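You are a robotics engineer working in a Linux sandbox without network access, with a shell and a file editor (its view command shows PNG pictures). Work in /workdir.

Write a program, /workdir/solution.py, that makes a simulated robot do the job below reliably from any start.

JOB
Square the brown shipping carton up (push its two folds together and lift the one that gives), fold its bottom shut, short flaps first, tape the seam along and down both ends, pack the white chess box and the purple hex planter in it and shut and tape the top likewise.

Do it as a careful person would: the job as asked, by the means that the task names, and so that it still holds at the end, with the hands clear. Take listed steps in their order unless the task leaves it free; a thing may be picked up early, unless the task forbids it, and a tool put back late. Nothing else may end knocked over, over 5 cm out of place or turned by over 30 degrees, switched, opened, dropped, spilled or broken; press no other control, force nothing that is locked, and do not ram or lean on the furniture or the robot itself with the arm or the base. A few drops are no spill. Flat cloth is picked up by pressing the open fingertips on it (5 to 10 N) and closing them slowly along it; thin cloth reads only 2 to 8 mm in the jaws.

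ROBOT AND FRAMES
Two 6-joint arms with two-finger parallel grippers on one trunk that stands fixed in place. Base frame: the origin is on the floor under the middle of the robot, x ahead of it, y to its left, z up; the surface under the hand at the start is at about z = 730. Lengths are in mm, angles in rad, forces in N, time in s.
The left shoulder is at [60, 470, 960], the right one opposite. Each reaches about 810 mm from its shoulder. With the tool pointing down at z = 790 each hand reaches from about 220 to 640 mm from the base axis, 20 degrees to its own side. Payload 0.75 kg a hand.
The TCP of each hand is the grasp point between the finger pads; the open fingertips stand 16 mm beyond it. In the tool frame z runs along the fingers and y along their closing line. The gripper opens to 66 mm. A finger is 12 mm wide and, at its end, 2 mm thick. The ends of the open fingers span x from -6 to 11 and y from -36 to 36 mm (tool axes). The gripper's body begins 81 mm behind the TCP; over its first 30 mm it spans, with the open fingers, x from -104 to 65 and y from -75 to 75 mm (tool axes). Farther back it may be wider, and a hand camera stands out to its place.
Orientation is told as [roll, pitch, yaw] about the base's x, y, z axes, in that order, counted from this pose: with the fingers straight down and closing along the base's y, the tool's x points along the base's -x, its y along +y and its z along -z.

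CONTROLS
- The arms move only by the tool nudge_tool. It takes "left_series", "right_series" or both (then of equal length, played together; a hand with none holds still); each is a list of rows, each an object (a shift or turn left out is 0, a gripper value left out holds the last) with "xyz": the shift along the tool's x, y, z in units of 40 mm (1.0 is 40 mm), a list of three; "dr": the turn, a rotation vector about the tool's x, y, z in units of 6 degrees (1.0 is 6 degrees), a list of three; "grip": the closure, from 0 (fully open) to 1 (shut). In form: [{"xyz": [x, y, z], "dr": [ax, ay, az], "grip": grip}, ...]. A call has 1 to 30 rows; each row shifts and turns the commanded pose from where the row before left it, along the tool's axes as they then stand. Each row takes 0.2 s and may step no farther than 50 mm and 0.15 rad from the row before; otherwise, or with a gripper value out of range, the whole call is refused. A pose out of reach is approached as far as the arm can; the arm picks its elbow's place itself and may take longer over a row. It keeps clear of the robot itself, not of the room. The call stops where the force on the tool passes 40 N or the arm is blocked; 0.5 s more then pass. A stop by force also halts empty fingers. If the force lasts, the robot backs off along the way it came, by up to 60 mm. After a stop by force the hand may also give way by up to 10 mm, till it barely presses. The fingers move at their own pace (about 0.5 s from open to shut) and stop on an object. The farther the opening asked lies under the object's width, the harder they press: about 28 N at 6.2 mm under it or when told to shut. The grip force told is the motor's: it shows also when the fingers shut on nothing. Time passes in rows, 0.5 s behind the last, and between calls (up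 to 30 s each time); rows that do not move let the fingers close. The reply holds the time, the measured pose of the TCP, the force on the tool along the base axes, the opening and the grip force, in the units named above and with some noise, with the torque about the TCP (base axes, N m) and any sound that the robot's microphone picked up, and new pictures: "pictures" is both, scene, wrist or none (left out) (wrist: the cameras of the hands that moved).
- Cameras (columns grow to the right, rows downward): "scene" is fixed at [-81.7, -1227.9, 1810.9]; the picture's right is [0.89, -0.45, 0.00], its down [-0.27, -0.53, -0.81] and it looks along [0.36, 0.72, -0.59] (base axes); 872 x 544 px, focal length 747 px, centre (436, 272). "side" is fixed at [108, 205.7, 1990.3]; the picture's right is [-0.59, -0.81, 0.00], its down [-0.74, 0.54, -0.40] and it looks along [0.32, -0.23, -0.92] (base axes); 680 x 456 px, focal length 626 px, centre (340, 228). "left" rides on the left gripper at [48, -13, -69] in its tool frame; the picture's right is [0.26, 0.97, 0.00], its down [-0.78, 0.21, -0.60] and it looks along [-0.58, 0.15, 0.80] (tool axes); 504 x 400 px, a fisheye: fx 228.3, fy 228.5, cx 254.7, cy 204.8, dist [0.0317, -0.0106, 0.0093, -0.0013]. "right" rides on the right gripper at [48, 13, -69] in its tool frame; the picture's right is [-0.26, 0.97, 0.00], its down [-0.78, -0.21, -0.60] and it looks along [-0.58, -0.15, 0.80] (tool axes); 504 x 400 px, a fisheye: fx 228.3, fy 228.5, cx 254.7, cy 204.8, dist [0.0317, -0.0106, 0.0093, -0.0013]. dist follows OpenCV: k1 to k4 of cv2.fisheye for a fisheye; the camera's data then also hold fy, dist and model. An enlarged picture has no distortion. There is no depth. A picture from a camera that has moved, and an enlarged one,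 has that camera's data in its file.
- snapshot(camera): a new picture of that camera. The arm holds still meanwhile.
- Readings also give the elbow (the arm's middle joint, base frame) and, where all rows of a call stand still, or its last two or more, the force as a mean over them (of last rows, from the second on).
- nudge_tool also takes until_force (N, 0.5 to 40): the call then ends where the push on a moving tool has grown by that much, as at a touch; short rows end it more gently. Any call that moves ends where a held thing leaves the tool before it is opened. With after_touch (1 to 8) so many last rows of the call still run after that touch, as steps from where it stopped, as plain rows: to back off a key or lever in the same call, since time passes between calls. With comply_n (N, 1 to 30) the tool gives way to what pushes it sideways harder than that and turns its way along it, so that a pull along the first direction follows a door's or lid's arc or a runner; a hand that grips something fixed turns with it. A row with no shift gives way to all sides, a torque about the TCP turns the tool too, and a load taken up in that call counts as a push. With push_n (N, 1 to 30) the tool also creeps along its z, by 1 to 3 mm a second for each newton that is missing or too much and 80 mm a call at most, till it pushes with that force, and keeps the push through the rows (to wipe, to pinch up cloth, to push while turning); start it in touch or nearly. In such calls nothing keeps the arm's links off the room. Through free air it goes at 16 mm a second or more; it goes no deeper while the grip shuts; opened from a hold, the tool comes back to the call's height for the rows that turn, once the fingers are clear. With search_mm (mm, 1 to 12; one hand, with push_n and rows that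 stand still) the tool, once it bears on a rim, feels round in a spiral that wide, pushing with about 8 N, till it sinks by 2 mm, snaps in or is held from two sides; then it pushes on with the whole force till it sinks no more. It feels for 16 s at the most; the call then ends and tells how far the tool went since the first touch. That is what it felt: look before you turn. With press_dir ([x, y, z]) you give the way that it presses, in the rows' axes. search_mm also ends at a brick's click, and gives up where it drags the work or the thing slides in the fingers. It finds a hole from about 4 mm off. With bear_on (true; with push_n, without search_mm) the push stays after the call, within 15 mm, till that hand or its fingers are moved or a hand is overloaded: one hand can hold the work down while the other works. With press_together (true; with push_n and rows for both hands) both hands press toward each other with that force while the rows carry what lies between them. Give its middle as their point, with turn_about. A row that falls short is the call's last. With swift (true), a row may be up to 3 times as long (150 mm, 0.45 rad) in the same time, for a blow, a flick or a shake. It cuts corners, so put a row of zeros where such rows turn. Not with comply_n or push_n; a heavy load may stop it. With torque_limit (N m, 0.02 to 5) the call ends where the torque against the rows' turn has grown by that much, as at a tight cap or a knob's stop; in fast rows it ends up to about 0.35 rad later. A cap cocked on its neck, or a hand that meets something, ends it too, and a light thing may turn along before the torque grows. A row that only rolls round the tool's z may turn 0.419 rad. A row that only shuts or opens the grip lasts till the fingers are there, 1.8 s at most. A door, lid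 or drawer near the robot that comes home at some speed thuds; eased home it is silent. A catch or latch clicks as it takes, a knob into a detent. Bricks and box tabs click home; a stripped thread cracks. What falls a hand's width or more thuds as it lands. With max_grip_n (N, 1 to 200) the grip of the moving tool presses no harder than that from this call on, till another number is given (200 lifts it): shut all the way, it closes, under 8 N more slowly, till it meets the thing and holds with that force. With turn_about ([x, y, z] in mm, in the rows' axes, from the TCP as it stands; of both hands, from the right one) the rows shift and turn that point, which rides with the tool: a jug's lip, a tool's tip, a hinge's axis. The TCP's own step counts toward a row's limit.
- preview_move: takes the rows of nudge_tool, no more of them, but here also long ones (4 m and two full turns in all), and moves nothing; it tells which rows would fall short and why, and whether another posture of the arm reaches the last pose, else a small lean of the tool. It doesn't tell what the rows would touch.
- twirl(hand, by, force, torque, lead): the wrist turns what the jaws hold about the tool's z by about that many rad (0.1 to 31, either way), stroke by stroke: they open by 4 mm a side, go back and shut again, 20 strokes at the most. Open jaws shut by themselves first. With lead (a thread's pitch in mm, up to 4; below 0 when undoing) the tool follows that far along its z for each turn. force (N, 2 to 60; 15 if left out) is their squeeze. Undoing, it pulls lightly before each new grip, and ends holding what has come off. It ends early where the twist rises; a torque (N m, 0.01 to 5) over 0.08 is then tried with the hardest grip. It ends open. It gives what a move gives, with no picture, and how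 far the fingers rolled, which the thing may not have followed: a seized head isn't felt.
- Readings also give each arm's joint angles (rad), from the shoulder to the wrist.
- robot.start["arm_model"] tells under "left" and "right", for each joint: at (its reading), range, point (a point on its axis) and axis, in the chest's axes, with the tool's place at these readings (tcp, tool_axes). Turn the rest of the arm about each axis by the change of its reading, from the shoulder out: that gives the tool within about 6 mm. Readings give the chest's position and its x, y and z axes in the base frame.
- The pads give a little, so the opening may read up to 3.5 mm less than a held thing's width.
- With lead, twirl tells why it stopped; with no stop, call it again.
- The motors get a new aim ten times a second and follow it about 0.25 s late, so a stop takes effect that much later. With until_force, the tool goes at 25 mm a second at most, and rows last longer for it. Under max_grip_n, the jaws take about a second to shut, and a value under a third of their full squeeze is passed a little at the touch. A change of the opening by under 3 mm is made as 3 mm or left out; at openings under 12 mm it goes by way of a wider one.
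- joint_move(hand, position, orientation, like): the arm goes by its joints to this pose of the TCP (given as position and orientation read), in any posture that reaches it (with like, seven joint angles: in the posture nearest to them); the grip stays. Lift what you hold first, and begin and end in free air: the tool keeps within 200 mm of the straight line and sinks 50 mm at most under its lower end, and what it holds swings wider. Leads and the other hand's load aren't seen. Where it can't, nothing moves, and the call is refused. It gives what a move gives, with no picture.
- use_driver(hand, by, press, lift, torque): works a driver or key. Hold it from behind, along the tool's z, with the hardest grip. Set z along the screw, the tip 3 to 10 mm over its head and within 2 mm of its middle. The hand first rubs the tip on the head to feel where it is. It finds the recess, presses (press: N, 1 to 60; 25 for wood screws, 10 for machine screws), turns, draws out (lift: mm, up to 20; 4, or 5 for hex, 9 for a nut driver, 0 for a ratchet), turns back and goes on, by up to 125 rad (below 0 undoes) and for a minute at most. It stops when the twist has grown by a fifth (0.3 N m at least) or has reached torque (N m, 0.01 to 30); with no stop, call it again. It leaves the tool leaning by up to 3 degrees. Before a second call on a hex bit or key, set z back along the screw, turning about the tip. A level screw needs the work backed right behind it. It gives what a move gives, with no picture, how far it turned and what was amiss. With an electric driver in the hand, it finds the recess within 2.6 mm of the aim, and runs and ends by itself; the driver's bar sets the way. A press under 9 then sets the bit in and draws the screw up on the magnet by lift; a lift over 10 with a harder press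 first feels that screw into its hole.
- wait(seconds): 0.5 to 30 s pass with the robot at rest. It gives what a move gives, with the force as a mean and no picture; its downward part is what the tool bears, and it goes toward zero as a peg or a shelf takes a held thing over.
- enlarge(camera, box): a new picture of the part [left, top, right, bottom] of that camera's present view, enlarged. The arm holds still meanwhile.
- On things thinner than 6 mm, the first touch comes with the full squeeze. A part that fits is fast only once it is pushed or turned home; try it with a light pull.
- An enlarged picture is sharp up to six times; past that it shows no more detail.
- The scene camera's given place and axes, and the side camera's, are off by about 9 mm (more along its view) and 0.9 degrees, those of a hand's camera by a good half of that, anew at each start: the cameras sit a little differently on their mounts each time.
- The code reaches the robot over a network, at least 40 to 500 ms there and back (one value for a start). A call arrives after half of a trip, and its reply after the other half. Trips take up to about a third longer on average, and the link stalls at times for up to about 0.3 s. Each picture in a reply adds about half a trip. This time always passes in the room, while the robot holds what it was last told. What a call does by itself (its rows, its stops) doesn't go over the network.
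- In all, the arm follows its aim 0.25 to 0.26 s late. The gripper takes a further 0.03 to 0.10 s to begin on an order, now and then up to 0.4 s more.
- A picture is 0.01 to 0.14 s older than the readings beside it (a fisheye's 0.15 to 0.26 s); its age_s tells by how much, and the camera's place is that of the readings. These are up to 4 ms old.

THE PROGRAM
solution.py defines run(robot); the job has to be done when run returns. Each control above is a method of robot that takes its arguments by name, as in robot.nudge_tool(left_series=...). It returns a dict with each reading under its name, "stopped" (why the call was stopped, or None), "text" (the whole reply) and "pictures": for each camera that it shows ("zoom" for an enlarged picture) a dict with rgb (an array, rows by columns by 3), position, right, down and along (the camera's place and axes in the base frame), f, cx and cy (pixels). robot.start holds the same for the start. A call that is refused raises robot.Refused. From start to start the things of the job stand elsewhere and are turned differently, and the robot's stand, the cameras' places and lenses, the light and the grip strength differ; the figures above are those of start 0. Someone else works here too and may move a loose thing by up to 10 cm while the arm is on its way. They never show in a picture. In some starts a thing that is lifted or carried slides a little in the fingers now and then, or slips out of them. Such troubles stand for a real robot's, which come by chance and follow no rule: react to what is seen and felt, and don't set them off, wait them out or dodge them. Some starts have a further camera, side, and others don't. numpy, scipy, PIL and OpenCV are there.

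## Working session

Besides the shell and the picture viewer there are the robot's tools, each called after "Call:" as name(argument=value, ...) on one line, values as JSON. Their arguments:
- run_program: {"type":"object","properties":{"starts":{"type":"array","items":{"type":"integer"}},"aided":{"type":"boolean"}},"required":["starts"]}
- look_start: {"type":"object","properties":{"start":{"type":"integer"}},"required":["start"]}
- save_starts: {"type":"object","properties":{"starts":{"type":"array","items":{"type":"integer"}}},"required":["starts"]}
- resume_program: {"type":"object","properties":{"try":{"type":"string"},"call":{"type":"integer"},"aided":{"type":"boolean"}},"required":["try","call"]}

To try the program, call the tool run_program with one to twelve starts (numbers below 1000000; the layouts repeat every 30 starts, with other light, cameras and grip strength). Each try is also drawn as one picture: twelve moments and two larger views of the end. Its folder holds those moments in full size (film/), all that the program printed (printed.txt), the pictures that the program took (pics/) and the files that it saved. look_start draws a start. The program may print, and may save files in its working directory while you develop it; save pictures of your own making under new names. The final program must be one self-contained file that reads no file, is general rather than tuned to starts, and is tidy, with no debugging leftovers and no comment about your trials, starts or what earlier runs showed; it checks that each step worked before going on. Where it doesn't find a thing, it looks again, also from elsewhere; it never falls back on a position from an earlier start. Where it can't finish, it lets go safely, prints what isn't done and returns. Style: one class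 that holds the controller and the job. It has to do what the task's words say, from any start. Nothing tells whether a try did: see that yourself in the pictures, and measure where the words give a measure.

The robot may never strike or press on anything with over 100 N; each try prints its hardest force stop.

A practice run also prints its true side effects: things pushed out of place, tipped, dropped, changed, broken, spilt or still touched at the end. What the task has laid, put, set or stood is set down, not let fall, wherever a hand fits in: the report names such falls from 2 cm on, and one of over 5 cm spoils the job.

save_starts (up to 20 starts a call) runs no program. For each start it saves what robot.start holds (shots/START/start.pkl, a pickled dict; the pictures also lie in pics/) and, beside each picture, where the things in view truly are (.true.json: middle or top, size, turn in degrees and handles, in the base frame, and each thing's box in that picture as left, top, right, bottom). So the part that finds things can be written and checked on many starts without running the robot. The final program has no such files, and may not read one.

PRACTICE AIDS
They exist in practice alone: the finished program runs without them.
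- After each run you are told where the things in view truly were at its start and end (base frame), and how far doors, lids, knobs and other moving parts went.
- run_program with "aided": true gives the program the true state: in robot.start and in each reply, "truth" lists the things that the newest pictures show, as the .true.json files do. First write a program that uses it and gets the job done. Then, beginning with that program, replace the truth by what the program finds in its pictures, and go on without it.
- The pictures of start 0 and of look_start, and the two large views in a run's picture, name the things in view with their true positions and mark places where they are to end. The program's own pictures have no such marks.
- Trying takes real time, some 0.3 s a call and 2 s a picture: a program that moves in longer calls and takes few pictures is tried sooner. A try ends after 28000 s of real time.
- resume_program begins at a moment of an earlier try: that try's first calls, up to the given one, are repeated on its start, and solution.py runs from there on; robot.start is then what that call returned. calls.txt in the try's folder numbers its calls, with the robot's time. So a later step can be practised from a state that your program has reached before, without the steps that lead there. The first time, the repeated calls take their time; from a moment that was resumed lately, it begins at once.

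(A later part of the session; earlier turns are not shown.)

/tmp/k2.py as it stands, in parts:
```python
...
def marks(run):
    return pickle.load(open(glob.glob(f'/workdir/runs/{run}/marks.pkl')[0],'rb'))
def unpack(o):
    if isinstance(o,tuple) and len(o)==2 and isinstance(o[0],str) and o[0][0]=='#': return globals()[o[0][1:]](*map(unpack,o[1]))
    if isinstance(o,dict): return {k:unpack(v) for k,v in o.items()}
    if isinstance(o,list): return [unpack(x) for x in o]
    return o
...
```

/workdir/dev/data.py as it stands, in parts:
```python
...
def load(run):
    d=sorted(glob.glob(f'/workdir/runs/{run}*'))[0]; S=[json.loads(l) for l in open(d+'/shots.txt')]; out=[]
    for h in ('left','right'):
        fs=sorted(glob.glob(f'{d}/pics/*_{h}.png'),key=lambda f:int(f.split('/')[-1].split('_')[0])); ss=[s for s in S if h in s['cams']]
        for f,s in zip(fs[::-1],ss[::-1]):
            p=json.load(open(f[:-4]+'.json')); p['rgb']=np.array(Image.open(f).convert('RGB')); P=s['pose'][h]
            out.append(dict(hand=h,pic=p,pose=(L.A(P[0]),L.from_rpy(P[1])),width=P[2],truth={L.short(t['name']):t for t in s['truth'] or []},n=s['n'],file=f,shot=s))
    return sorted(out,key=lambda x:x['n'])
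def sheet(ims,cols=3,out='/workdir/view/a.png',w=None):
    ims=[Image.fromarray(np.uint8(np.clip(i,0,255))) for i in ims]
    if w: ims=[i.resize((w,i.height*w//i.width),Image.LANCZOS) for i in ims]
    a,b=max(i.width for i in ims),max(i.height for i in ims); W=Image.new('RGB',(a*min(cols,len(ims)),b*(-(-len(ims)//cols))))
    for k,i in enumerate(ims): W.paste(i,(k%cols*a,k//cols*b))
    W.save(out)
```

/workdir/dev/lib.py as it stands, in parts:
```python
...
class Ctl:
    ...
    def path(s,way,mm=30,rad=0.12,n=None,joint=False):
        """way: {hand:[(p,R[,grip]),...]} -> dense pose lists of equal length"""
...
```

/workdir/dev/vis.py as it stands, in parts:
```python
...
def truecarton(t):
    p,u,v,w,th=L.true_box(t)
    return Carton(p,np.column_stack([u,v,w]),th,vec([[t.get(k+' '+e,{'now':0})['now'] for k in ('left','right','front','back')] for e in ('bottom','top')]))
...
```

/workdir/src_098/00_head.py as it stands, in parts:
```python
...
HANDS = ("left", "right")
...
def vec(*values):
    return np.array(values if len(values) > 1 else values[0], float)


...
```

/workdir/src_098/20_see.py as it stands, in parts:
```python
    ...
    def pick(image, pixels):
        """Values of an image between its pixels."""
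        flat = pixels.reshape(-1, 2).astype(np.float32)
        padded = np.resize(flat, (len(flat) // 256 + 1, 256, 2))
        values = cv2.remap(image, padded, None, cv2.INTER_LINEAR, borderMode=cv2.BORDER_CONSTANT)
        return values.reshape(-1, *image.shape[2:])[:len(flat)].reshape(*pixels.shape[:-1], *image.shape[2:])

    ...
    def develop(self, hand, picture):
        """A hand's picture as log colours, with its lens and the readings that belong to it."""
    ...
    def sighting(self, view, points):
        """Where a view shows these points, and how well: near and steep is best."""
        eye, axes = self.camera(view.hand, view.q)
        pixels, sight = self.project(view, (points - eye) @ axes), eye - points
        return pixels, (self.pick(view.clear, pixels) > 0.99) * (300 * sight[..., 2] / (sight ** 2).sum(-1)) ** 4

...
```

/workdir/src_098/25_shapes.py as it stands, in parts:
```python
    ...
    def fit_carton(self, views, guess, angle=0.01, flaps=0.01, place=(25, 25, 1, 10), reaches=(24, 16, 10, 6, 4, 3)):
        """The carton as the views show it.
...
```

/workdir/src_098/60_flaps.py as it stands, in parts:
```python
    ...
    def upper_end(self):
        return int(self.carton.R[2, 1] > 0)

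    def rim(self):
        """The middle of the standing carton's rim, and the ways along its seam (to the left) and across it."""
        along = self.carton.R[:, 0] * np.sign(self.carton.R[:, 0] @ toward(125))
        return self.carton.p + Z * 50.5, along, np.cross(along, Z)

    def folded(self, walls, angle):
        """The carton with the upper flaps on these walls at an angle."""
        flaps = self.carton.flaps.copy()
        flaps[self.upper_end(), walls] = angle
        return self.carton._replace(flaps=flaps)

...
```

View /workdir/view/a.png

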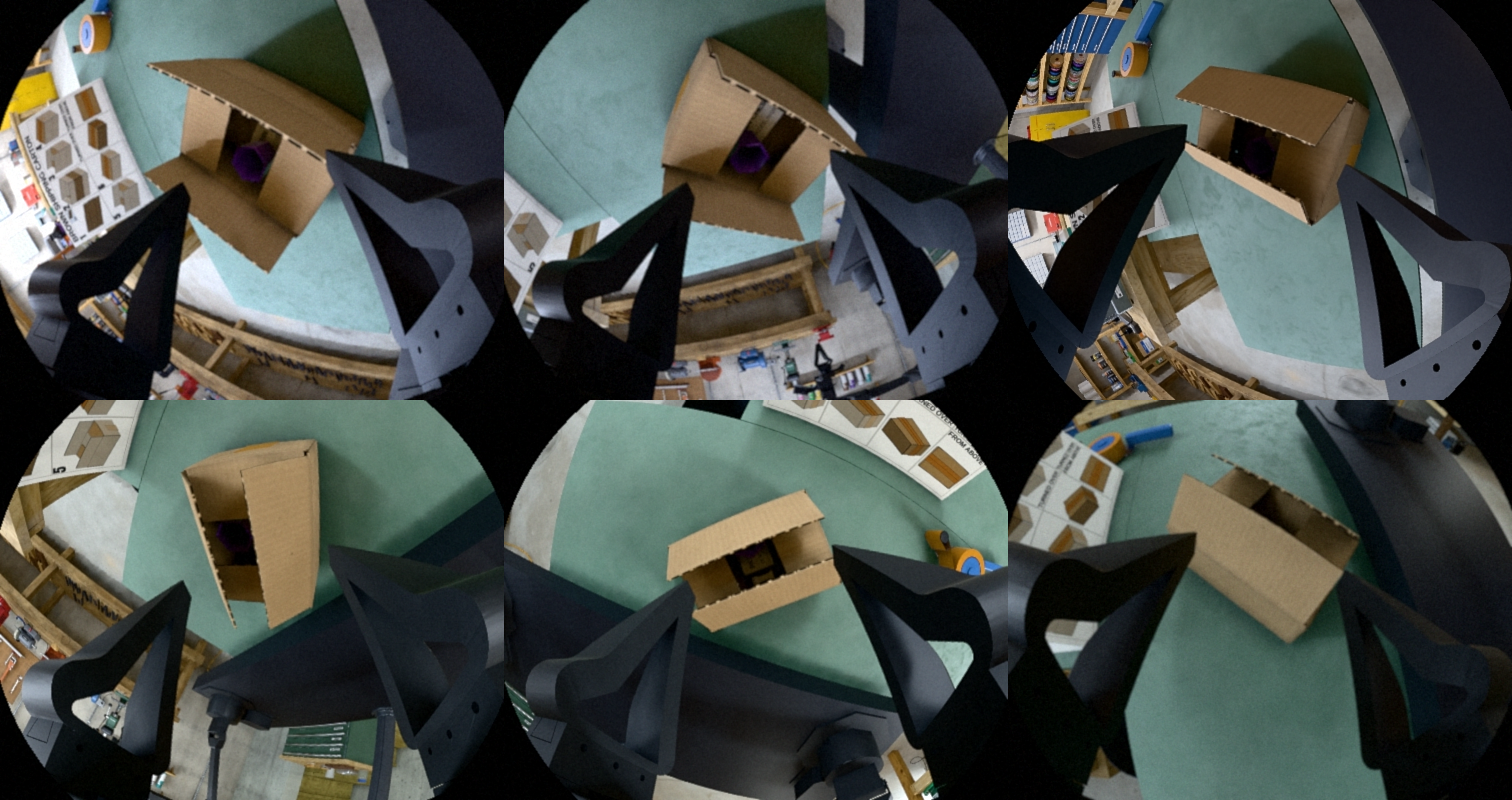

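```bash
cd /workdir && cat dev/hook.py | head -120; cat dev/data.py; head -c 600 runs/098_start33/shots.txt
```

```text
# ---- development only
import sys, os, json, pickle, time, copy, glob, traceback
sys.path.insert(0,'/workdir/dev')
import lib as L
from lib import I, log, A
np.set_printoptions(precision=2, suppress=True, linewidth=200)
def pack(o):
    if isinstance(o,tuple) and hasattr(o,'_fields'): return ('#'+type(o).__name__,[pack(x) for x in o])
    if isinstance(o,dict): return {k:pack(v) for k,v in o.items()}
    if isinstance(o,list): return [pack(x) for x in o]
    return copy.deepcopy(o)
def unpack(o):
    if isinstance(o,tuple) and len(o)==2 and isinstance(o[0],str) and o[0][0]=='#': return globals()[o[0][1:]](*map(unpack,o[1]))
    if isinstance(o,dict): return {k:unpack(v) for k,v in o.items()}
    if isinstance(o,list): return [unpack(x) for x in o]
    return o
class Dev(CartonPacker):
    SKIP=('last','robot','reading','truth','fresh','n','states','t0','tag')
    def __init__(s,robot):
        s.truth={}; s.fresh={}; s.n=0; s.states=[]; s.t0=time.time(); s.absorb(robot.start); s.tag=''
        CartonPacker.__init__(s,robot)
    def restore(s,run,tag=None):
        M=[m for f in glob.glob(f'/workdir/runs/{run}*/marks.pkl') for m in pickle.load(open(f,'rb')) if tag in (None,m[0])]
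        t,clock,q,d=min(M,key=lambda m:abs(m[1]-s.reading['clock'])+20*norm(m[2]-np.r_[s.angles('left'),s.angles('right')]))
        s.__dict__.update(unpack(d)); log('restored',t,round(clock-s.reading['clock'],1))
    def mark(s,tag):
        s.states.append((tag,s.reading['clock'],np.r_[s.angles('left'),s.angles('right')],pack({k:v for k,v in s.__dict__.items() if k not in s.SKIP})))
        pickle.dump(s.states,open('marks.pkl','wb')); log(f"[{s.n} t={s.reading['clock']:.1f}] ==== {tag} (real {time.time()-s.t0:.0f})")
    def absorb(s,r):
        if r.get('truth'):
            s.fresh={L.short(t['name']):t for t in r['truth']}; s.truth.update(s.fresh)
    def call(s,name,**k):
        s.n+=1; r=CartonPacker.call(s,name,**k); s.absorb(r)
        for l in r.get('text','').split('\n'):
            if (l.startswith('heard') and 'rip' not in l) or 'out of reach' in l or 'fell short' in l: log('   ',l[:150],f"t={s.reading['clock']:.1f}")
        if r.get('stopped'): log(f"    STOP t={s.reading['clock']:.1f}",r['stopped'][:110])
        if r.get('pictures'):
            with open('shots.txt','a') as f: print(json.dumps({'n':s.n,'clock':s.reading['clock'],'cams':list(r['pictures']),'pose':{h:[s.reading[h+k] for k in ('_position','_orientation','_width')] for h in HANDS},'q':{h:s.angles(h) for h in HANDS},'errors':s.errors,'truth':r.get('truth')},default=lambda a:np.asarray(a).tolist()),file=f)
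        return r
    def box(s): return L.true_box(s.fresh)[:4]
    def theta(s): return L.true_box(s.fresh)[4]
    folds=L.Ctl.angles
    def st(s,tag='',hands=HANDS):
        out=f"[{s.n} t={s.reading['clock']:.1f}] {tag}"
        for h in hands: out+=f" |{h[0]} p{I(s.pose(h)[0])} lag{I(s.lag(h))} w{s.width(h):.0f}"
        log(out)
    def bs(s,tag,hands=HANDS):
        c,u,v,w=s.box(); s.st(f"{tag} {s.folds()} c{I(c)} u{I(u*100)} v{I(v*100)}",hands)
    FULL={'chess box':'white chess box','planter':'purple hex planter','tape gun':'blue tape gun'}
    off=np.zeros(3); first=0
    def locate(s,name,views,near=None,known=False):
        ok=CartonPacker.locate(s,name,views,near,known); t=s.truth.get(s.FULL[name]); out=f'  locate {name[:5]} {ok}'
        if ok and t:
            P=s.places[name]; p=vec(t['centre'])+(turn(Z,t['yaw'])@vec(35.5,8.5,0) if name=='tape gun' else 0)
            out+=f" at{I(P.p[:2])} err{I((P.p-p-s.off)[:2])} {wrap(heading(P.R[:,0])-t['yaw']+30*(name=='planter'),60 if name=='planter' else 180):.0f}"
        if name=='tape gun' and s.gun_fallen and t and s.last:
            f=s.last; ce=f.p+f.R@vec(-35.5,-8.5,29)-s.off; out=f"  locate fallen {ok} {f.share:.2f}/{f.count} at{I(f.p)} miss{I(vec(norm(ce-t['centre']),norm(ce+f.R@vec(-93.3,-18.4,0)-t['handles'][0]),np.degrees(np.arccos(f.R[2,2]))-t.get('tilt',0)))}"
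        log(out); return ok
    def fit_carton(s,views,guess,*a,**k):
        f=CartonPacker.fit_carton(s,views,guess,*a,**k); K=f.carton; out=f"  carton {f.share:.2f}/{f.count} at{I(K.p)} az{heading(K.R[:,0]):.0f} w{K.angle:.0f} {I(K.flaps[0])}{I(K.flaps[1])}"
        if s.fresh:
            p,u,v,w=s.box(); out+=f" err{I(K.p-p-s.off)} {wrap(heading(K.R[:,0])-heading(u)):.1f} true {s.folds()}"+(f" tilt{np.degrees(np.arccos(np.abs(vec(u[2],v[2],w[2])).max())):.0f}" if np.abs(vec(u[2],v[2],w[2])).max()<.999 else '')
        s.fits=getattr(s,'fits',0)+1; s.lastfit=out; return f
    def note_carton(s,K):
        CartonPacker.note_carton(s,K)
        if getattr(s,'fits',0): log(s.lastfit+(f' ({s.fits} fits)' if s.fits>1 else '')); s.fits=0
    def probe(s,tag,hand='right'):
        s.call('snapshot',camera='scene'); s.bs(tag)
    def take_stock(s):
        CartonPacker.take_stock(s); s.off=(s.carton.p-L.true_box(s.truth)[0])*LEVEL; log('offset',s.off)
START=int(__import__('re').findall(r'start(\d+)',os.getcwd()+' start0')[0])
def run(robot):
    s=Dev(robot)
    try: test(s)
    except Exception: log(''.join(l for l in traceback.format_exc().splitlines(1) if '~~' not in l and '^^' not in l)[-330:],getattr(s,'lastfit',''))
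    log(f"[{s.n} t={s.reading['clock']:.1f}] end (real {time.time()-s.t0:.0f})")
from scipy.optimize import least_squares
def gun_true(s):
    g=s.truth['blue tape gun']; G0=s.pose('right')[1]@s.gun.R.T; d=A(g['handles'][0])-A(g['centre'])
    def f(w):
        G=spin(w)@G0
        return np.r_[G@A(-93.3,-18.4,0)-d,(np.degrees(np.arccos(G[2,2]))-g['tilt'])*1.5,w*3]
    G=spin(least_squares(f,np.zeros(3)).x)@G0
    return A(g['centre'])+s.off+G@(A(35.5,8.5,-29)+s.ROLLER),G
def roller(s,tag=''):
    r,G=gun_true(s); p,u,v,w=L.true_box(s.truth)[:4]; _,e,n=s.rim(); e=unit(u*LEVEL)*np.sign(u@e); n=np.cross(e,Z); F=np.array([e,n,Z]); top=p+s.off+Z*54.3
    rips=s.rips()
    log(f"{tag} rol{I(F@(r-top))} err{I(F@(s.tip('right')-r))} lag{I(F@s.lag('right'))} tr{I(F@s.trim['right'])}{' F%.1f'%(e@s.felt('right')) if abs(e@(r-top))>112 else ''} g{np.degrees(np.arctan2(-G[:,0]@e,-G[2,0])):.0f} ax{G[2,2]*57:.0f} c{I(F[:2]@(top-s.rim()[0]))} {s.folds()[4:].split(' T')[0] if s.upper_end()==0 else s.folds()[s.folds().find('T'):]} t{np.degrees(np.arcsin(s.gun.R[0,2])):.0f} R{rips}{'' if 'blue tape gun' in s.fresh else '?'}")
Dev.roller=roller
def see_gun(s,free=True):
    CartonPacker.see_gun(s,free); f=s.last
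    if not free and f.share>.55: return f
    r,G=gun_true(s); e=np.degrees(twist((s.pose('right')[1]@s.gun.R.T).T@G))
    log(f"  gun {f.share:.2f}/{f.count} p{I(s.gun.p)} tilt{np.degrees(np.arcsin(s.gun.R[0,2])):.0f} err{I((s.tip('right')-r)@G)} rot{I(e)} lag{I(s.lag('right'))}"); return f
Dev.see_gun=see_gun

def give(s,h='right'): return (1000*(s.joints(h,*s.aim[h])-s.angles(h)-s.sag(h,s.true_angles(h)))).round(0)
def zoom(s,cam,p,size):
    P=s.call('snapshot',camera=cam)['pictures'][cam]; d=np.array([P[k] for k in ('right','down','along')])@(vec(p)-P['position']); u=vec(P['cx'],P['cy'])+P['f']*d[:2]/d[2]; r=P['f']*size/d[2]
    s.call('enlarge',camera=cam,box=[int(a) for a in (u[0]-r,u[1]-r*.75,u[0]+r,u[1]+r*.75)])
Dev.zoom=zoom

def item(s,name,tag=''):
    s.call('snapshot',camera='scene'); t=s.truth[s.FULL[name]]; p,u,v,w=L.true_box(s.truth)[:4]; _,e,n=s.rim(); e=unit(u*LEVEL)*np.sign(u@e); n=np.cross(e,Z); F=np.array([e,n,Z]); o=p*LEVEL+Z*730
    log(f"[{s.n} t={s.reading['clock']:.1f}] {tag} {name[:5]}{I(F@(A(t['centre'])-o))} yaw{wrap(t['yaw']-heading(e),180):.0f} tilt{t.get('tilt',0):.0f}{'' if s.FULL[name] in s.fresh else '?'} tcp{I(F@(s.pose('left')[0]-o-s.off))} lag{I(F@s.lag('left'))} w{s.width('left'):.0f} c{I(F[:2]@(p+s.off-s.carton.p))} {s.folds()}")
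Dev.item=item
import json,glob,pickle,numpy as np
from PIL import Image
import lib as L
def load(run):
    d=sorted(glob.glob(f'/workdir/runs/{run}*'))[0]; S=[json.loads(l) for l in open(d+'/shots.txt')]; out=[]
    for h in ('left','right'):
        fs=sorted(glob.glob(f'{d}/pics/*_{h}.png'),key=lambda f:int(f.split('/')[-1].split('_')[0])); ss=[s for s in S if h in s['cams']]
        for f,s in zip(fs[::-1],ss[::-1]):
            p=json.load(open(f[:-4]+'.json')); p['rgb']=np.array(Image.open(f).convert('RGB')); P=s['pose'][h]
            out.append(dict(hand=h,pic=p,pose=(L.A(P[0]),L.from_rpy(P[1])),width=P[2],truth={L.short(t['name']):t for t in s['truth'] or []},n=s['n'],file=f,shot=s))
    return sorted(out,key=lambda x:x['n'])
def sheet(ims,cols=3,out='/workdir/view/a.png',w=None):
    ims=[Image.fromarray(np.uint8(np.clip(i,0,255))) for i in ims]
    if w: ims=[i.resize((w,i.height*w//i.width),Image.LANCZOS) for i in ims]
    a,b=max(i.width for i in ims),max(i.height for i in ims); W=Image.new('RGB',(a*min(cols,len(ims)),b*(-(-len(ims)//cols))))
    for k,i in enumerate(ims): W.paste(i,(k%cols*a,k//cols*b))
    W.save(out)
{"n": 6, "clock": 10.1, "cams": ["left"], "pose": {"left": [[419.5, 161.3, 989.1], [-0.157, 0.614, -2.859], 66.0], "right": [[326.8, -470.4, 1049.2], [-0.002, 0.002, -0.001], 66.0]}, "q": {"left": [0.962, 0.356, 1.45, -0.649, 1.347, -1.695], "right": [0.0, -0.302, 1.923, -0.002, 1.524, 0.002]}, "errors": {"left": [0.0, 0.0, 0.0, 0.0, 0.0, 0.0, 0.0, 0.0, 0.0, 0.0, 0.0, 0.0], "right": [0.0, 0.0, 0.0, 0.0, 0.0, 0.0, 0.0, 0.0, 0.0, 0.0, 0.0, 0.0]}, "truth": [{"name": "brown shipping carton", "centre": [564.0, -242.0, 732.0], "size": [210.0, 101.0, 4.0], "yaw": -107.0, "tilt": 0, "foot_top_z": [730
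```

```bash
cd /workdir && tools/offline && cat > /tmp/h1.py <<'E'
exec(open('/tmp/k2.py').read().split("import json\nfrom PIL")[0])
import re,os
def held_views(run):
    """for each hold: the two right views after it, and the first left view after it"""
    D=load(run); M=marks(run); out=[]
    ts=[float(m[1]) for l in open(f'/workdir/runs/{run}/log.txt') if (m:=re.search(r't=([\d.]+)\] held',l))]
    for t in ts:
        st=unpack([m for m in M if m[1]<=t][-1][3]); c.errors=st['errors']; c.tone=st['tone']
        sel=[d for d in D if d['hand']=='right' and d['shot']['clock']>t][:2]+[d for d in D if d['hand']=='left' and d['shot']['clock']>t][:1]
        V=[]
        for d in sel:
            s=d['shot']
            for h in HANDS: c.reading[h+'_joint angles']=np.insert(vec(s['q'][h]),2,0); c.reading[h+'_width']=s['pose'][h][2]
            v=c.develop(d['hand'],d['pic']); v.rgb=d['pic']['rgb']; v.truth=d['truth']; V.append(v)
        yield t,st,V
if __name__=='__main__':
    ims=[]
    for run,k in (('098_start33',1),('098_start53',2),('098_start53',3)):
        t,st,V=list(held_views(run))[k]; ims+=[v.rgb for v in V]
    sheet(ims,3,w=440)
E
python /tmp/h1.py
```

```text
(no output)
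```

View /workdir/view/a.png

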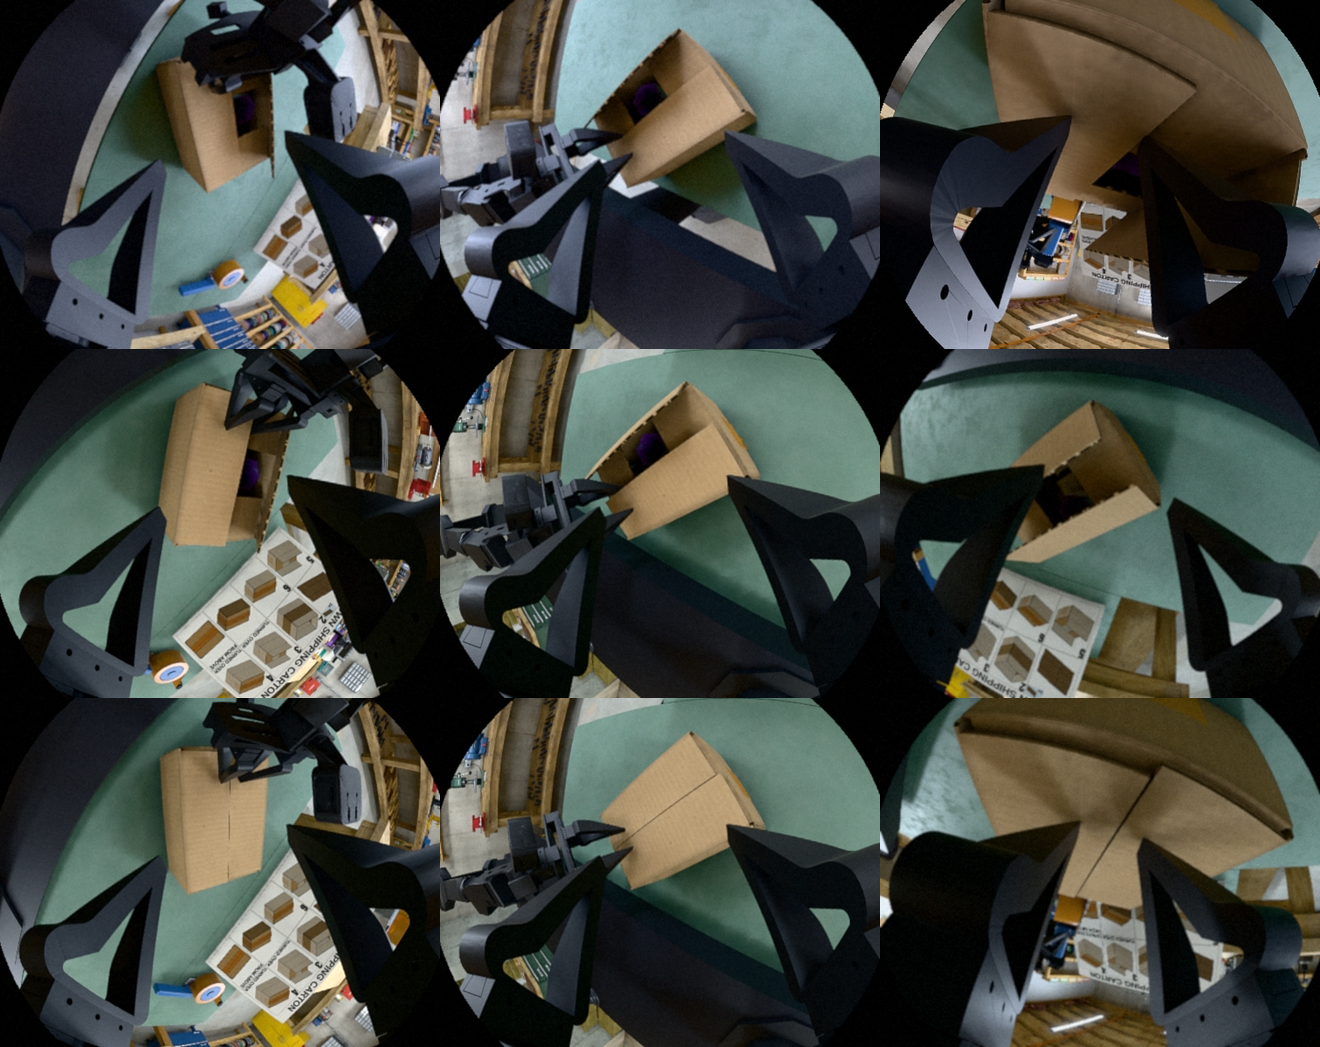

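```bash
cd /workdir && grep -n "def see_carton" -A22 src/50_flat.py; tools/s 098 33 'step7' 1000 | tail -12; echo; tools/s 098 44 'step4' 60 | grep -v ' rol(' | cut -c1-150
```

```text
52:    def see_carton(self, hand, sides, distance, shapes, angle):
53-        """Looks at the carton from these sides, and from more till the pictures agree with its shape or with one of these."""
54-        views = [self.peek(hand, self.carton.p + Z * 30, side, distance) for side in sides]
55-        best = self.fit_carton(views, self.carton, angle, reaches=(36, 24, 16, 10, 6, 4, 3))
56-        for side, turns in ((Z, [0]), (turn(Z, 60) @ sides[0], [0, -30, 30]), (turn(Z, -60) @ sides[0], range(-75, 76, 30))):
57-            if best.share > 0.7:
58-                break
59-            points = self.grid(self.carton.p[2] - TABLE)
60-            card = self.likeness(views, points, self.MARKS["carton"][0]) > 0
61-            card &= np.linalg.norm(points - self.carton.p, axis=-1) < 330
62-            middle = points[card].mean(0) if card.any() else self.carton.p
63-            views.append(self.peek(hand, (middle + self.carton.p) / 2, side, distance + 60))
64-            guesses = [shape._replace(p=p, R=turn(Z, by) @ shape.R) for shape, by in product([self.carton, *shapes], turns)
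65-                       for p in (middle, self.carton.p)[:1 if by else 2]]
66-            best = max((self.fit_carton(views, guess, angle, reaches=(40, 32, 24, 16, 10, 6)) for guess in [best.carton, *guesses]),
67-                       key=lambda found: found.share)
68-            best = self.fit_carton(views, best.carton, angle)
69-        if best.share <= 0.7:
70-            raise Unfinished("the carton isn't as expected")
71-        self.note_carton(best.carton)
72-        return views
73-
74-    def bar_left_fold(self):
    step()
    ~~~~^^
  File "solution.py", line 1849, in seal
    self.see_standing("right", [2, 3, 2])
    ~~~~~~~~~~~~~~~~~^^^^^^^^^^^^^^^^^^^^
  File "solution.py", line 1349, in see_standing
    views = self.see_carton(hand, [Z + 0.7 * turn(Z, bearing) @ near for bearing in (-40, 50)], 290, shapes, 2)
  File "solution.py", line 1183, in see_carton
    raise Unfinished("the carton isn't as expected")
RuntimeError: the carton isn't as expected
   carton 0.66/624 at(361,-136,780) az-44 w87 (90,90,90,90)(88,88,42,42) err(0,2,-2) 0.4 true w87 B[90 90 90 90] T[92 90 30 53]
[1095 1397.9] end (real 2182)

[615 818.6] ==== step4 (real 1265)
  carton 0.89/298 at(349,-139,852) az-38 w88 (90,90,90,90) err(-2,0,1) 0.6 true w88 B[93 97 90 91]
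[632 851.5] near w88 B[93 97 90 91] c(357,-140,851) |l p(295,-17,841) lag(1,2,-1) w66 |r p(398,-262,839) lag(2,-1,2) w66
[634 853.1] touch w88 B[93 97 90 91] c(357,-140,851) |l p(302,-22,837) lag(-1,-6,4) w66 |r p(400,-252,846) lag(-4,3,-6) w66
[636 854.6] squeezed w88 B[93 96 90 91] c(357,-132,854) |l p(300,-26,839) lag(1,-2,1) w66 |r p(397,-238,852) lag(-1,-12,-12) w66
[638 858.4] carried w88 B[93 96 90 90] c(386,-1,879) |l p(360,113,862) lag(8,7,4) w66 |r p(394,-116,879) lag(-2,-4,-14) w66
[640 860.8] rolled 45.0 w88 B[93 96 90 90] c(373,2,925) |l p(363,115,903) lag(13,4,7) w66 |r p(384,-112,935) lag(9,-7,-8) w66
[642 864.4] rolled 0.0 w88 B[92 96 90 90] c(369,2,879) |l p(374,115,858) lag(9,2,7) w66 |r p(376,-109,898) lag(7,-8,-9) w66
[644 867.8] rolled -45.0 w88 B[92 95 90 90] c(377,0,883) |l p(386,113,872) lag(2,5,7) w66 |r p(376,-108,919) lag(-6,-11,-23) w66
[646 870.1] rolled -90.0 w88 B[92 95 90 90] c(383,4,810) |l p(394,116,823) lag(-2,2,0) w66 |r p(356,-105,837) lag(12,-13,-14) w66
[648 872.2] down w88 B[92 95 90 90] c(385,3,787) |l p(396,114,806) lag(-4,5,-9) w66 |r p(357,-108,808) lag(11,-10,-10) w66
[651 876.0] clear w88 B[92 94 90 90] c(385,2,782) |l p(395,214,856) lag(-3,-6,7) w66 |r p(372,-213,871) lag(-4,5,-9) w66
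  carton 0.86/313 at(376,3,781) az-129 w88 (90,90,90,90) err(-2,0,-2) 0.3 true w88 B[92 94 90 90]
[658 891.7] ==== step5 (real 1359)
  locate chess True at(292,196) err(-2,-2) 1
  locate chess True at(291,195) err(-4,-3) 0
  locate chess True at(217,134) err(-2,-1) -0
ASIDE chess box
    grip, ways = self.take(name, hand, grips, ahead)
                 ~~~~~~~~~^^^^^^^^^^^^^^^^^^^^^^^^^^
  File "solution.py", line 984, in take
    above, way, *later = self.choose(hand, plans, (name, "table", "back of the table"))
                         ~~~~~~~~~~~^^^^^^^^^^^^^^^^^^^^^^^^^^^^^^^^^^^^^^^^^^^^^^^^^^^
  File "solution.py", line 210, in choose
    raise Unfinished(f"the {hand} hand has no posture for the next move")
RuntimeError: the right hand has no posture for the next move
   carton 0.86/313 at(376,3,781) az-129 w88 (90,90,90,90) err(-2,0,-2) 0.3 true w88 B[92 94 90 90]
[682 923.1] end (real 1394)
```

```bash
cd /workdir && tools/s 098 44 '.' 30 | cut -c1-150; cat src/80_flip.py
```

```text
# 098_start44
  locate chess True at(523,-28) err(-8,0) 0
  locate plant True at(527,99) err(-11,-1) 4
  locate tape  True at(805,-606) err(-8,4) 1
offset [-6.38  0.93  0.  ]
[47 83.9] ==== step0 (real 92)
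  locate chess True at(523,-29) err(-2,-2) 0
  locate chess True at(293,194) err(-2,-4) 0
  locate plant True at(529,101) err(-2,0) -0
  locate plant True at(504,198) err(-4,0) -0
  carton 0.98/162 at(594,-352,736) az-89 w2  err(-1,0,0) 0.1 true w2
  carton 1.00/165 at(428,-176,736) az-84 w2  err(-2,1,0) 0.1 true w2
  carton 0.98/137 at(420,-167,736) az-89 w2  err(-2,0,0) 0.1 true w2
[94 175.4] ==== step1 (real 194)
[104 190.5] pushed -3.0 miss-0.1 w2 c(430,-155,736) |l p(422,29,743) lag(-2,-1,1) w0 |r p(431,-304,767) lag(-5,-1,-4) w66
[106 194.7] lifted 2 w33 c(430,-143,772) |l p(424,31,742) lag(-4,-3,1) w0 |r p(428,-281,838) lag(-3,-7,-6) w66
  parted   carton 0.80/66 at(421,-142,773) az-90 w34  err(-3,-1,0) 0.5 true w34 [0.68 0.89]
[114 205.0] pressed w86 c(428,-92,804) |l p(424,30,742) lag(-5,-3,2) w0 |r p(424,-169,891) lag(-1,6,-1) w66
[116 208.1] left off w85 c(429,-92,803) |l p(417,198,871) lag(0,1,3) w0 |r p(424,-169,890) lag(-1,6,0) w66
[118 212.3] over w135 c(424,-40,783) |l p(416,198,871) lag(1,0,2) w0 |r p(414,-59,857) lag(1,1,0) w65
[121 221.1] released w90 c(424,-91,804) |l p(416,199,871) lag(0,-1,2) w0 |r p(420,-149,948) lag(-3,4,0) w66
  carton 0.80/66 at(421,-142,773) az-90 w34  err(-3,-1,0) 0.5 true w34
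  carton 0.89/310 at(417,-91,803) az-91 w90  err(-1,0,-1) 0.2 true w90
[127 229.1] ==== step2 (real 276)
[133 237.5] pinched w89 B[0 -0 0 -2] T[0 -0 4 0] c(422,-91,812) |l p(415,199,872) lag(1,-1,1) w0 |r p(369,-87,890) lag(0,-2,-4) w4
[135 244.3] raised w88 B[0 -0 0 -1] c(347,-152,872) |l p(415,199,872) lag(1,-1,1) w0 |r p(387,-97,925) lag(2,-1,2) w2
  carton 0.80/422 at(339,-151,852) az-42 w87  err(-2,0,0) 0.8 true w88 B[0 -0 0 -1]
[144 258.2] ==== step3 (real 311)
[148 270.4] folded 0 w87 B[172 -0 -1 -1] T[0 -0 -1 3] c(359,-157,857) |l p(416,199,874) lag(0,-1,-1) w0 |r p(272,-82,897) lag(-5,1,-5) w5
  carton 0.85/429 at(344,-153,851) az-42 w87 (88,0,0,0) err(-3,0,0) 0.7 true w87 B[93 -0 -1 -1]

    # ------------------------------------------------------------------ turning the carton over

    PACK_PLACE = vec(380, 0, 0)
    DIAGONAL = np.degrees(np.arctan2(WIDTH + 2 * PLY, LENGTH + 2 * PLY))

    def clasp(self, middle, azimuth, roll, force=0, back=0, tilt=23):
        """The open hands astride two opposite corners, rolled about the level diagonal between these (90 to -90)."""
        up = -np.cross(toward(azimuth), Z) * cos(roll) + Z * sin(roll)
        reach = np.hypot(self.LENGTH, self.WIDTH) / 2 + 5.5 - 33 * sin(2 * self.DIAGONAL) + back
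        tilt, ways = tilt * sin(roll), {}
        for hand, ahead in zip(HANDS, (-toward(azimuth), toward(azimuth))):
            across = np.cross(ahead, up)
            R = frame(ahead * cos(tilt) - up * sin(tilt), across)
            edge = vec(2.5 + 8.5 * np.clip(tilt / 9, -1, 1), 0, 16)
            ways[hand] = Way(middle - ahead * reach + across * 33 * cos(2 * self.DIAGONAL) - R @ edge, R, 0, ahead * force)
        return ways

    def move_both(self, poses, step):
        return self.move(**{hand: [pose[hand] for pose in poses] for hand in HANDS}, step=step)

    def flip(self, force=11):
        """Clasps the carton between both hands, lifts it, turns it bottom down and sets it down."""
        self.see_standing()
        self.park("right")
        rim, along, _ = self.rim()
        middle, azimuth = rim - Z * 58, heading(along) - self.DIAGONAL
        for hand in HANDS:
            self.travel(hand, self.clasp(middle + Z * 25, azimuth, 90, back=70, tilt=28)[hand])
        self.move(**self.clasp(middle, azimuth, 90, back=14), step=20)
        for hand in HANDS:
            self.settle(hand)
        self.probe("near")
        self.move(**self.clasp(middle, azimuth, 90), step=6)
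        self.probe("touch")
        self.move(**self.clasp(middle, azimuth, 90, force), step=6)
        self.probe("squeezed")
        lifted, end = middle + Z * 25, self.PACK_PLACE + Z * (middle[2] + 25)
        self.move_both([self.clasp(lifted + (end - lifted) * share, azimuth + (90 - azimuth) * share, 90, force)
                        for share in np.linspace(0, 1, 5)], 15)
        self.probe("carried")
        for rolls in np.split(np.arange(82.5, -91, -7.5), 4):
            self.move_both([self.clasp(self.PACK_PLACE + Z * (TABLE + 25 + max(115 * sin(roll), -68 * sin(roll)) + 122 * cos(roll)),
                                       90, roll, force) for roll in rolls], 25)
            self.probe(f"rolled {rolls[-1]}")
        low = self.PACK_PLACE + Z * (TABLE + 70)
        self.move(**self.clasp(low - Z * 3, 90, -90, force), step=6)
        self.probe("down")
        self.move_both([self.clasp(low, 90, -90, back=back) for back in (0, 45)], 8)
        self.move(**self.clasp(low + Z * 60, 90, -90, back=90, tilt=30))
        self.probe("clear")
        M = turn(Y, 180) @ turn(Z, 90 - azimuth)
        self.note_carton(self.rested(self.carton._replace(p=self.PACK_PLACE, R=M @ self.carton.R)))
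        self.park("right")
        self.see_standing("left")
```

```bash
cd /workdir && cat > /tmp/h2.py <<'E'
exec(open('/tmp/h1.py').read().split("if __name__")[0])
for d in sorted(glob.glob('/workdir/runs/09[68]_start*')):
    run=os.path.basename(d)
    if not os.path.exists(d+'/marks.pkl'): continue
    line=run+':'
    for t,st,V in held_views(run):
        V=V[:2]
        try: T=truecarton(V[0].truth)
        except Exception: continue
        c.carton=st['carton']; K=c.folded([2,3],88)
        f=c.fit_carton(V,K,2,reaches=(36,24,16,10,6,4,3)); c.carton=f.carton
        mid,e,n=c.rim(); res=[]
        for v in V:
            P=vec([mid+Z*c.PLY+e*a+n*b for a in (-20,0,20) for b in (-16,-9,9,16)]); Q=vec([mid+Z*c.PLY+e*a+n*b for a in (-80,-55,55,80) for b in (-50,-25,25,50)])
            (p,w),(q,u)=c.sighting(v,P),c.sighting(v,Q)
            a,b=c.pick(v.colour,p).mean(1)[w>0],c.pick(v.colour,q).mean(1)[u>0]
            res.append(np.sort(a)[1]-np.median(b) if len(a)>2 else np.nan)
        fl=T.flaps[c.upper_end()]
        line+=f" [{fl[2]:.0f},{fl[3]:.0f} s{f.share:.2f} {res[0]:.2f} {res[1]:.2f}]"
    print(line,flush=True)
E
python /tmp/h2.py; grep -n "def park" -A12 src/*.py
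```

```text
096_start20:
096_start24: [88,90 s0.81 -0.09 -0.06] [90,90 s0.96 -0.05 -0.01]
096_start30: [88,90 s0.81 -0.07 -0.05] [91,90 s0.91 -0.04 -0.02]
096_start31: [89,90 s0.96 -0.07 -0.11] [34,66 s0.60 -1.40 -1.24]
096_start32: [89,90 s0.89 -0.10 -0.07] [91,90 s0.99 -0.05 -0.02]
096_start33: [89,90 s0.78 -0.07 -0.05] [90,89 s0.79 -0.04 -0.01]
096_start34: [89,90 s0.98 -0.08 -0.07] [90,90 s0.96 -0.05 -0.04]
096_start35:
096_start36: [89,90 s0.91 -0.06 -0.06] [91,89 s0.94 -0.03 -0.03]
096_start37: [89,90 s0.95 -0.08 -0.08]
096_start38: [89,91 s0.92 -0.09 -0.08] [90,90 s0.80 -0.09 -0.34] [90,91 s0.84 -0.11 -0.38]
096_start39: [89,90 s0.93 -0.09 -0.08]
098_start20: [89,90 s0.96 -0.10 -0.07] [90,90 s0.99 -0.06 -0.01]
098_start31: [89,91 s0.93 -0.08 -0.05] [91,89 s0.98 -0.03 -0.02]
098_start33: [89,90 s0.72 -0.07 -0.06] [40,90 s0.72 -1.90 -1.40]
098_start35: [89,90 s1.00 -0.08 -0.08] [90,90 s0.99 -0.05 -0.02]
098_start37: [89,90 s0.92 -0.08 -0.06] [90,90 s0.98 -0.02 -0.03]
098_start38: [89,90 s0.91 -0.08 -0.07] [90,90 s0.99 -0.03 -0.00]
098_start39: [89,90 s0.90 -0.08 -0.07] [90,90 s0.97 -0.06 -0.01]
098_start41: [89,91 s0.91 -0.08 -0.08] [91,90 s0.94 -0.03 -0.03]
098_start44: [89,90 s0.99 -0.07 -0.08]
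098_start45: [89,90 s0.98 -0.10 -0.08] [90,90 s0.98 -0.04 -0.02]
098_start47: [89,90 s0.94 -0.08 -0.06] [90,90 s1.00 -0.05 -0.02]
098_start53: [56,39 s0.81 -1.35 -1.24] [89,90 s0.84 -0.08 -0.08] [39,78 s0.79 -1.11 -1.37] [90,90 s0.98 -0.06 -0.04]
src/30_survey.py:16:    def park(self, hand):
src/30_survey.py-17-        self.travel(hand, Way(self.SHOULDER[hand] + vec(270, 0, 90), DOWN, 0))
src/30_survey.py-18-
src/30_survey.py-19-    def survey(self):
src/30_survey.py-20-        views = []
src/30_survey.py-21-        self.park("right")
src/30_survey.py-22-        for hand in HANDS:
src/30_survey.py-23-            for q in self.SURVEY[hand]:
src/30_survey.py-24-                if self.clearance(hand, q + self.errors[hand][:6]) > 0:
src/30_survey.py-25-                    self.travel(hand, Way(*self.forward(hand, q + self.errors[hand][:6]), 0))
src/30_survey.py-26-                    views.append(self.look(hand))
src/30_survey.py-27-            self.park(hand)
src/30_survey.py-28-        return views
```

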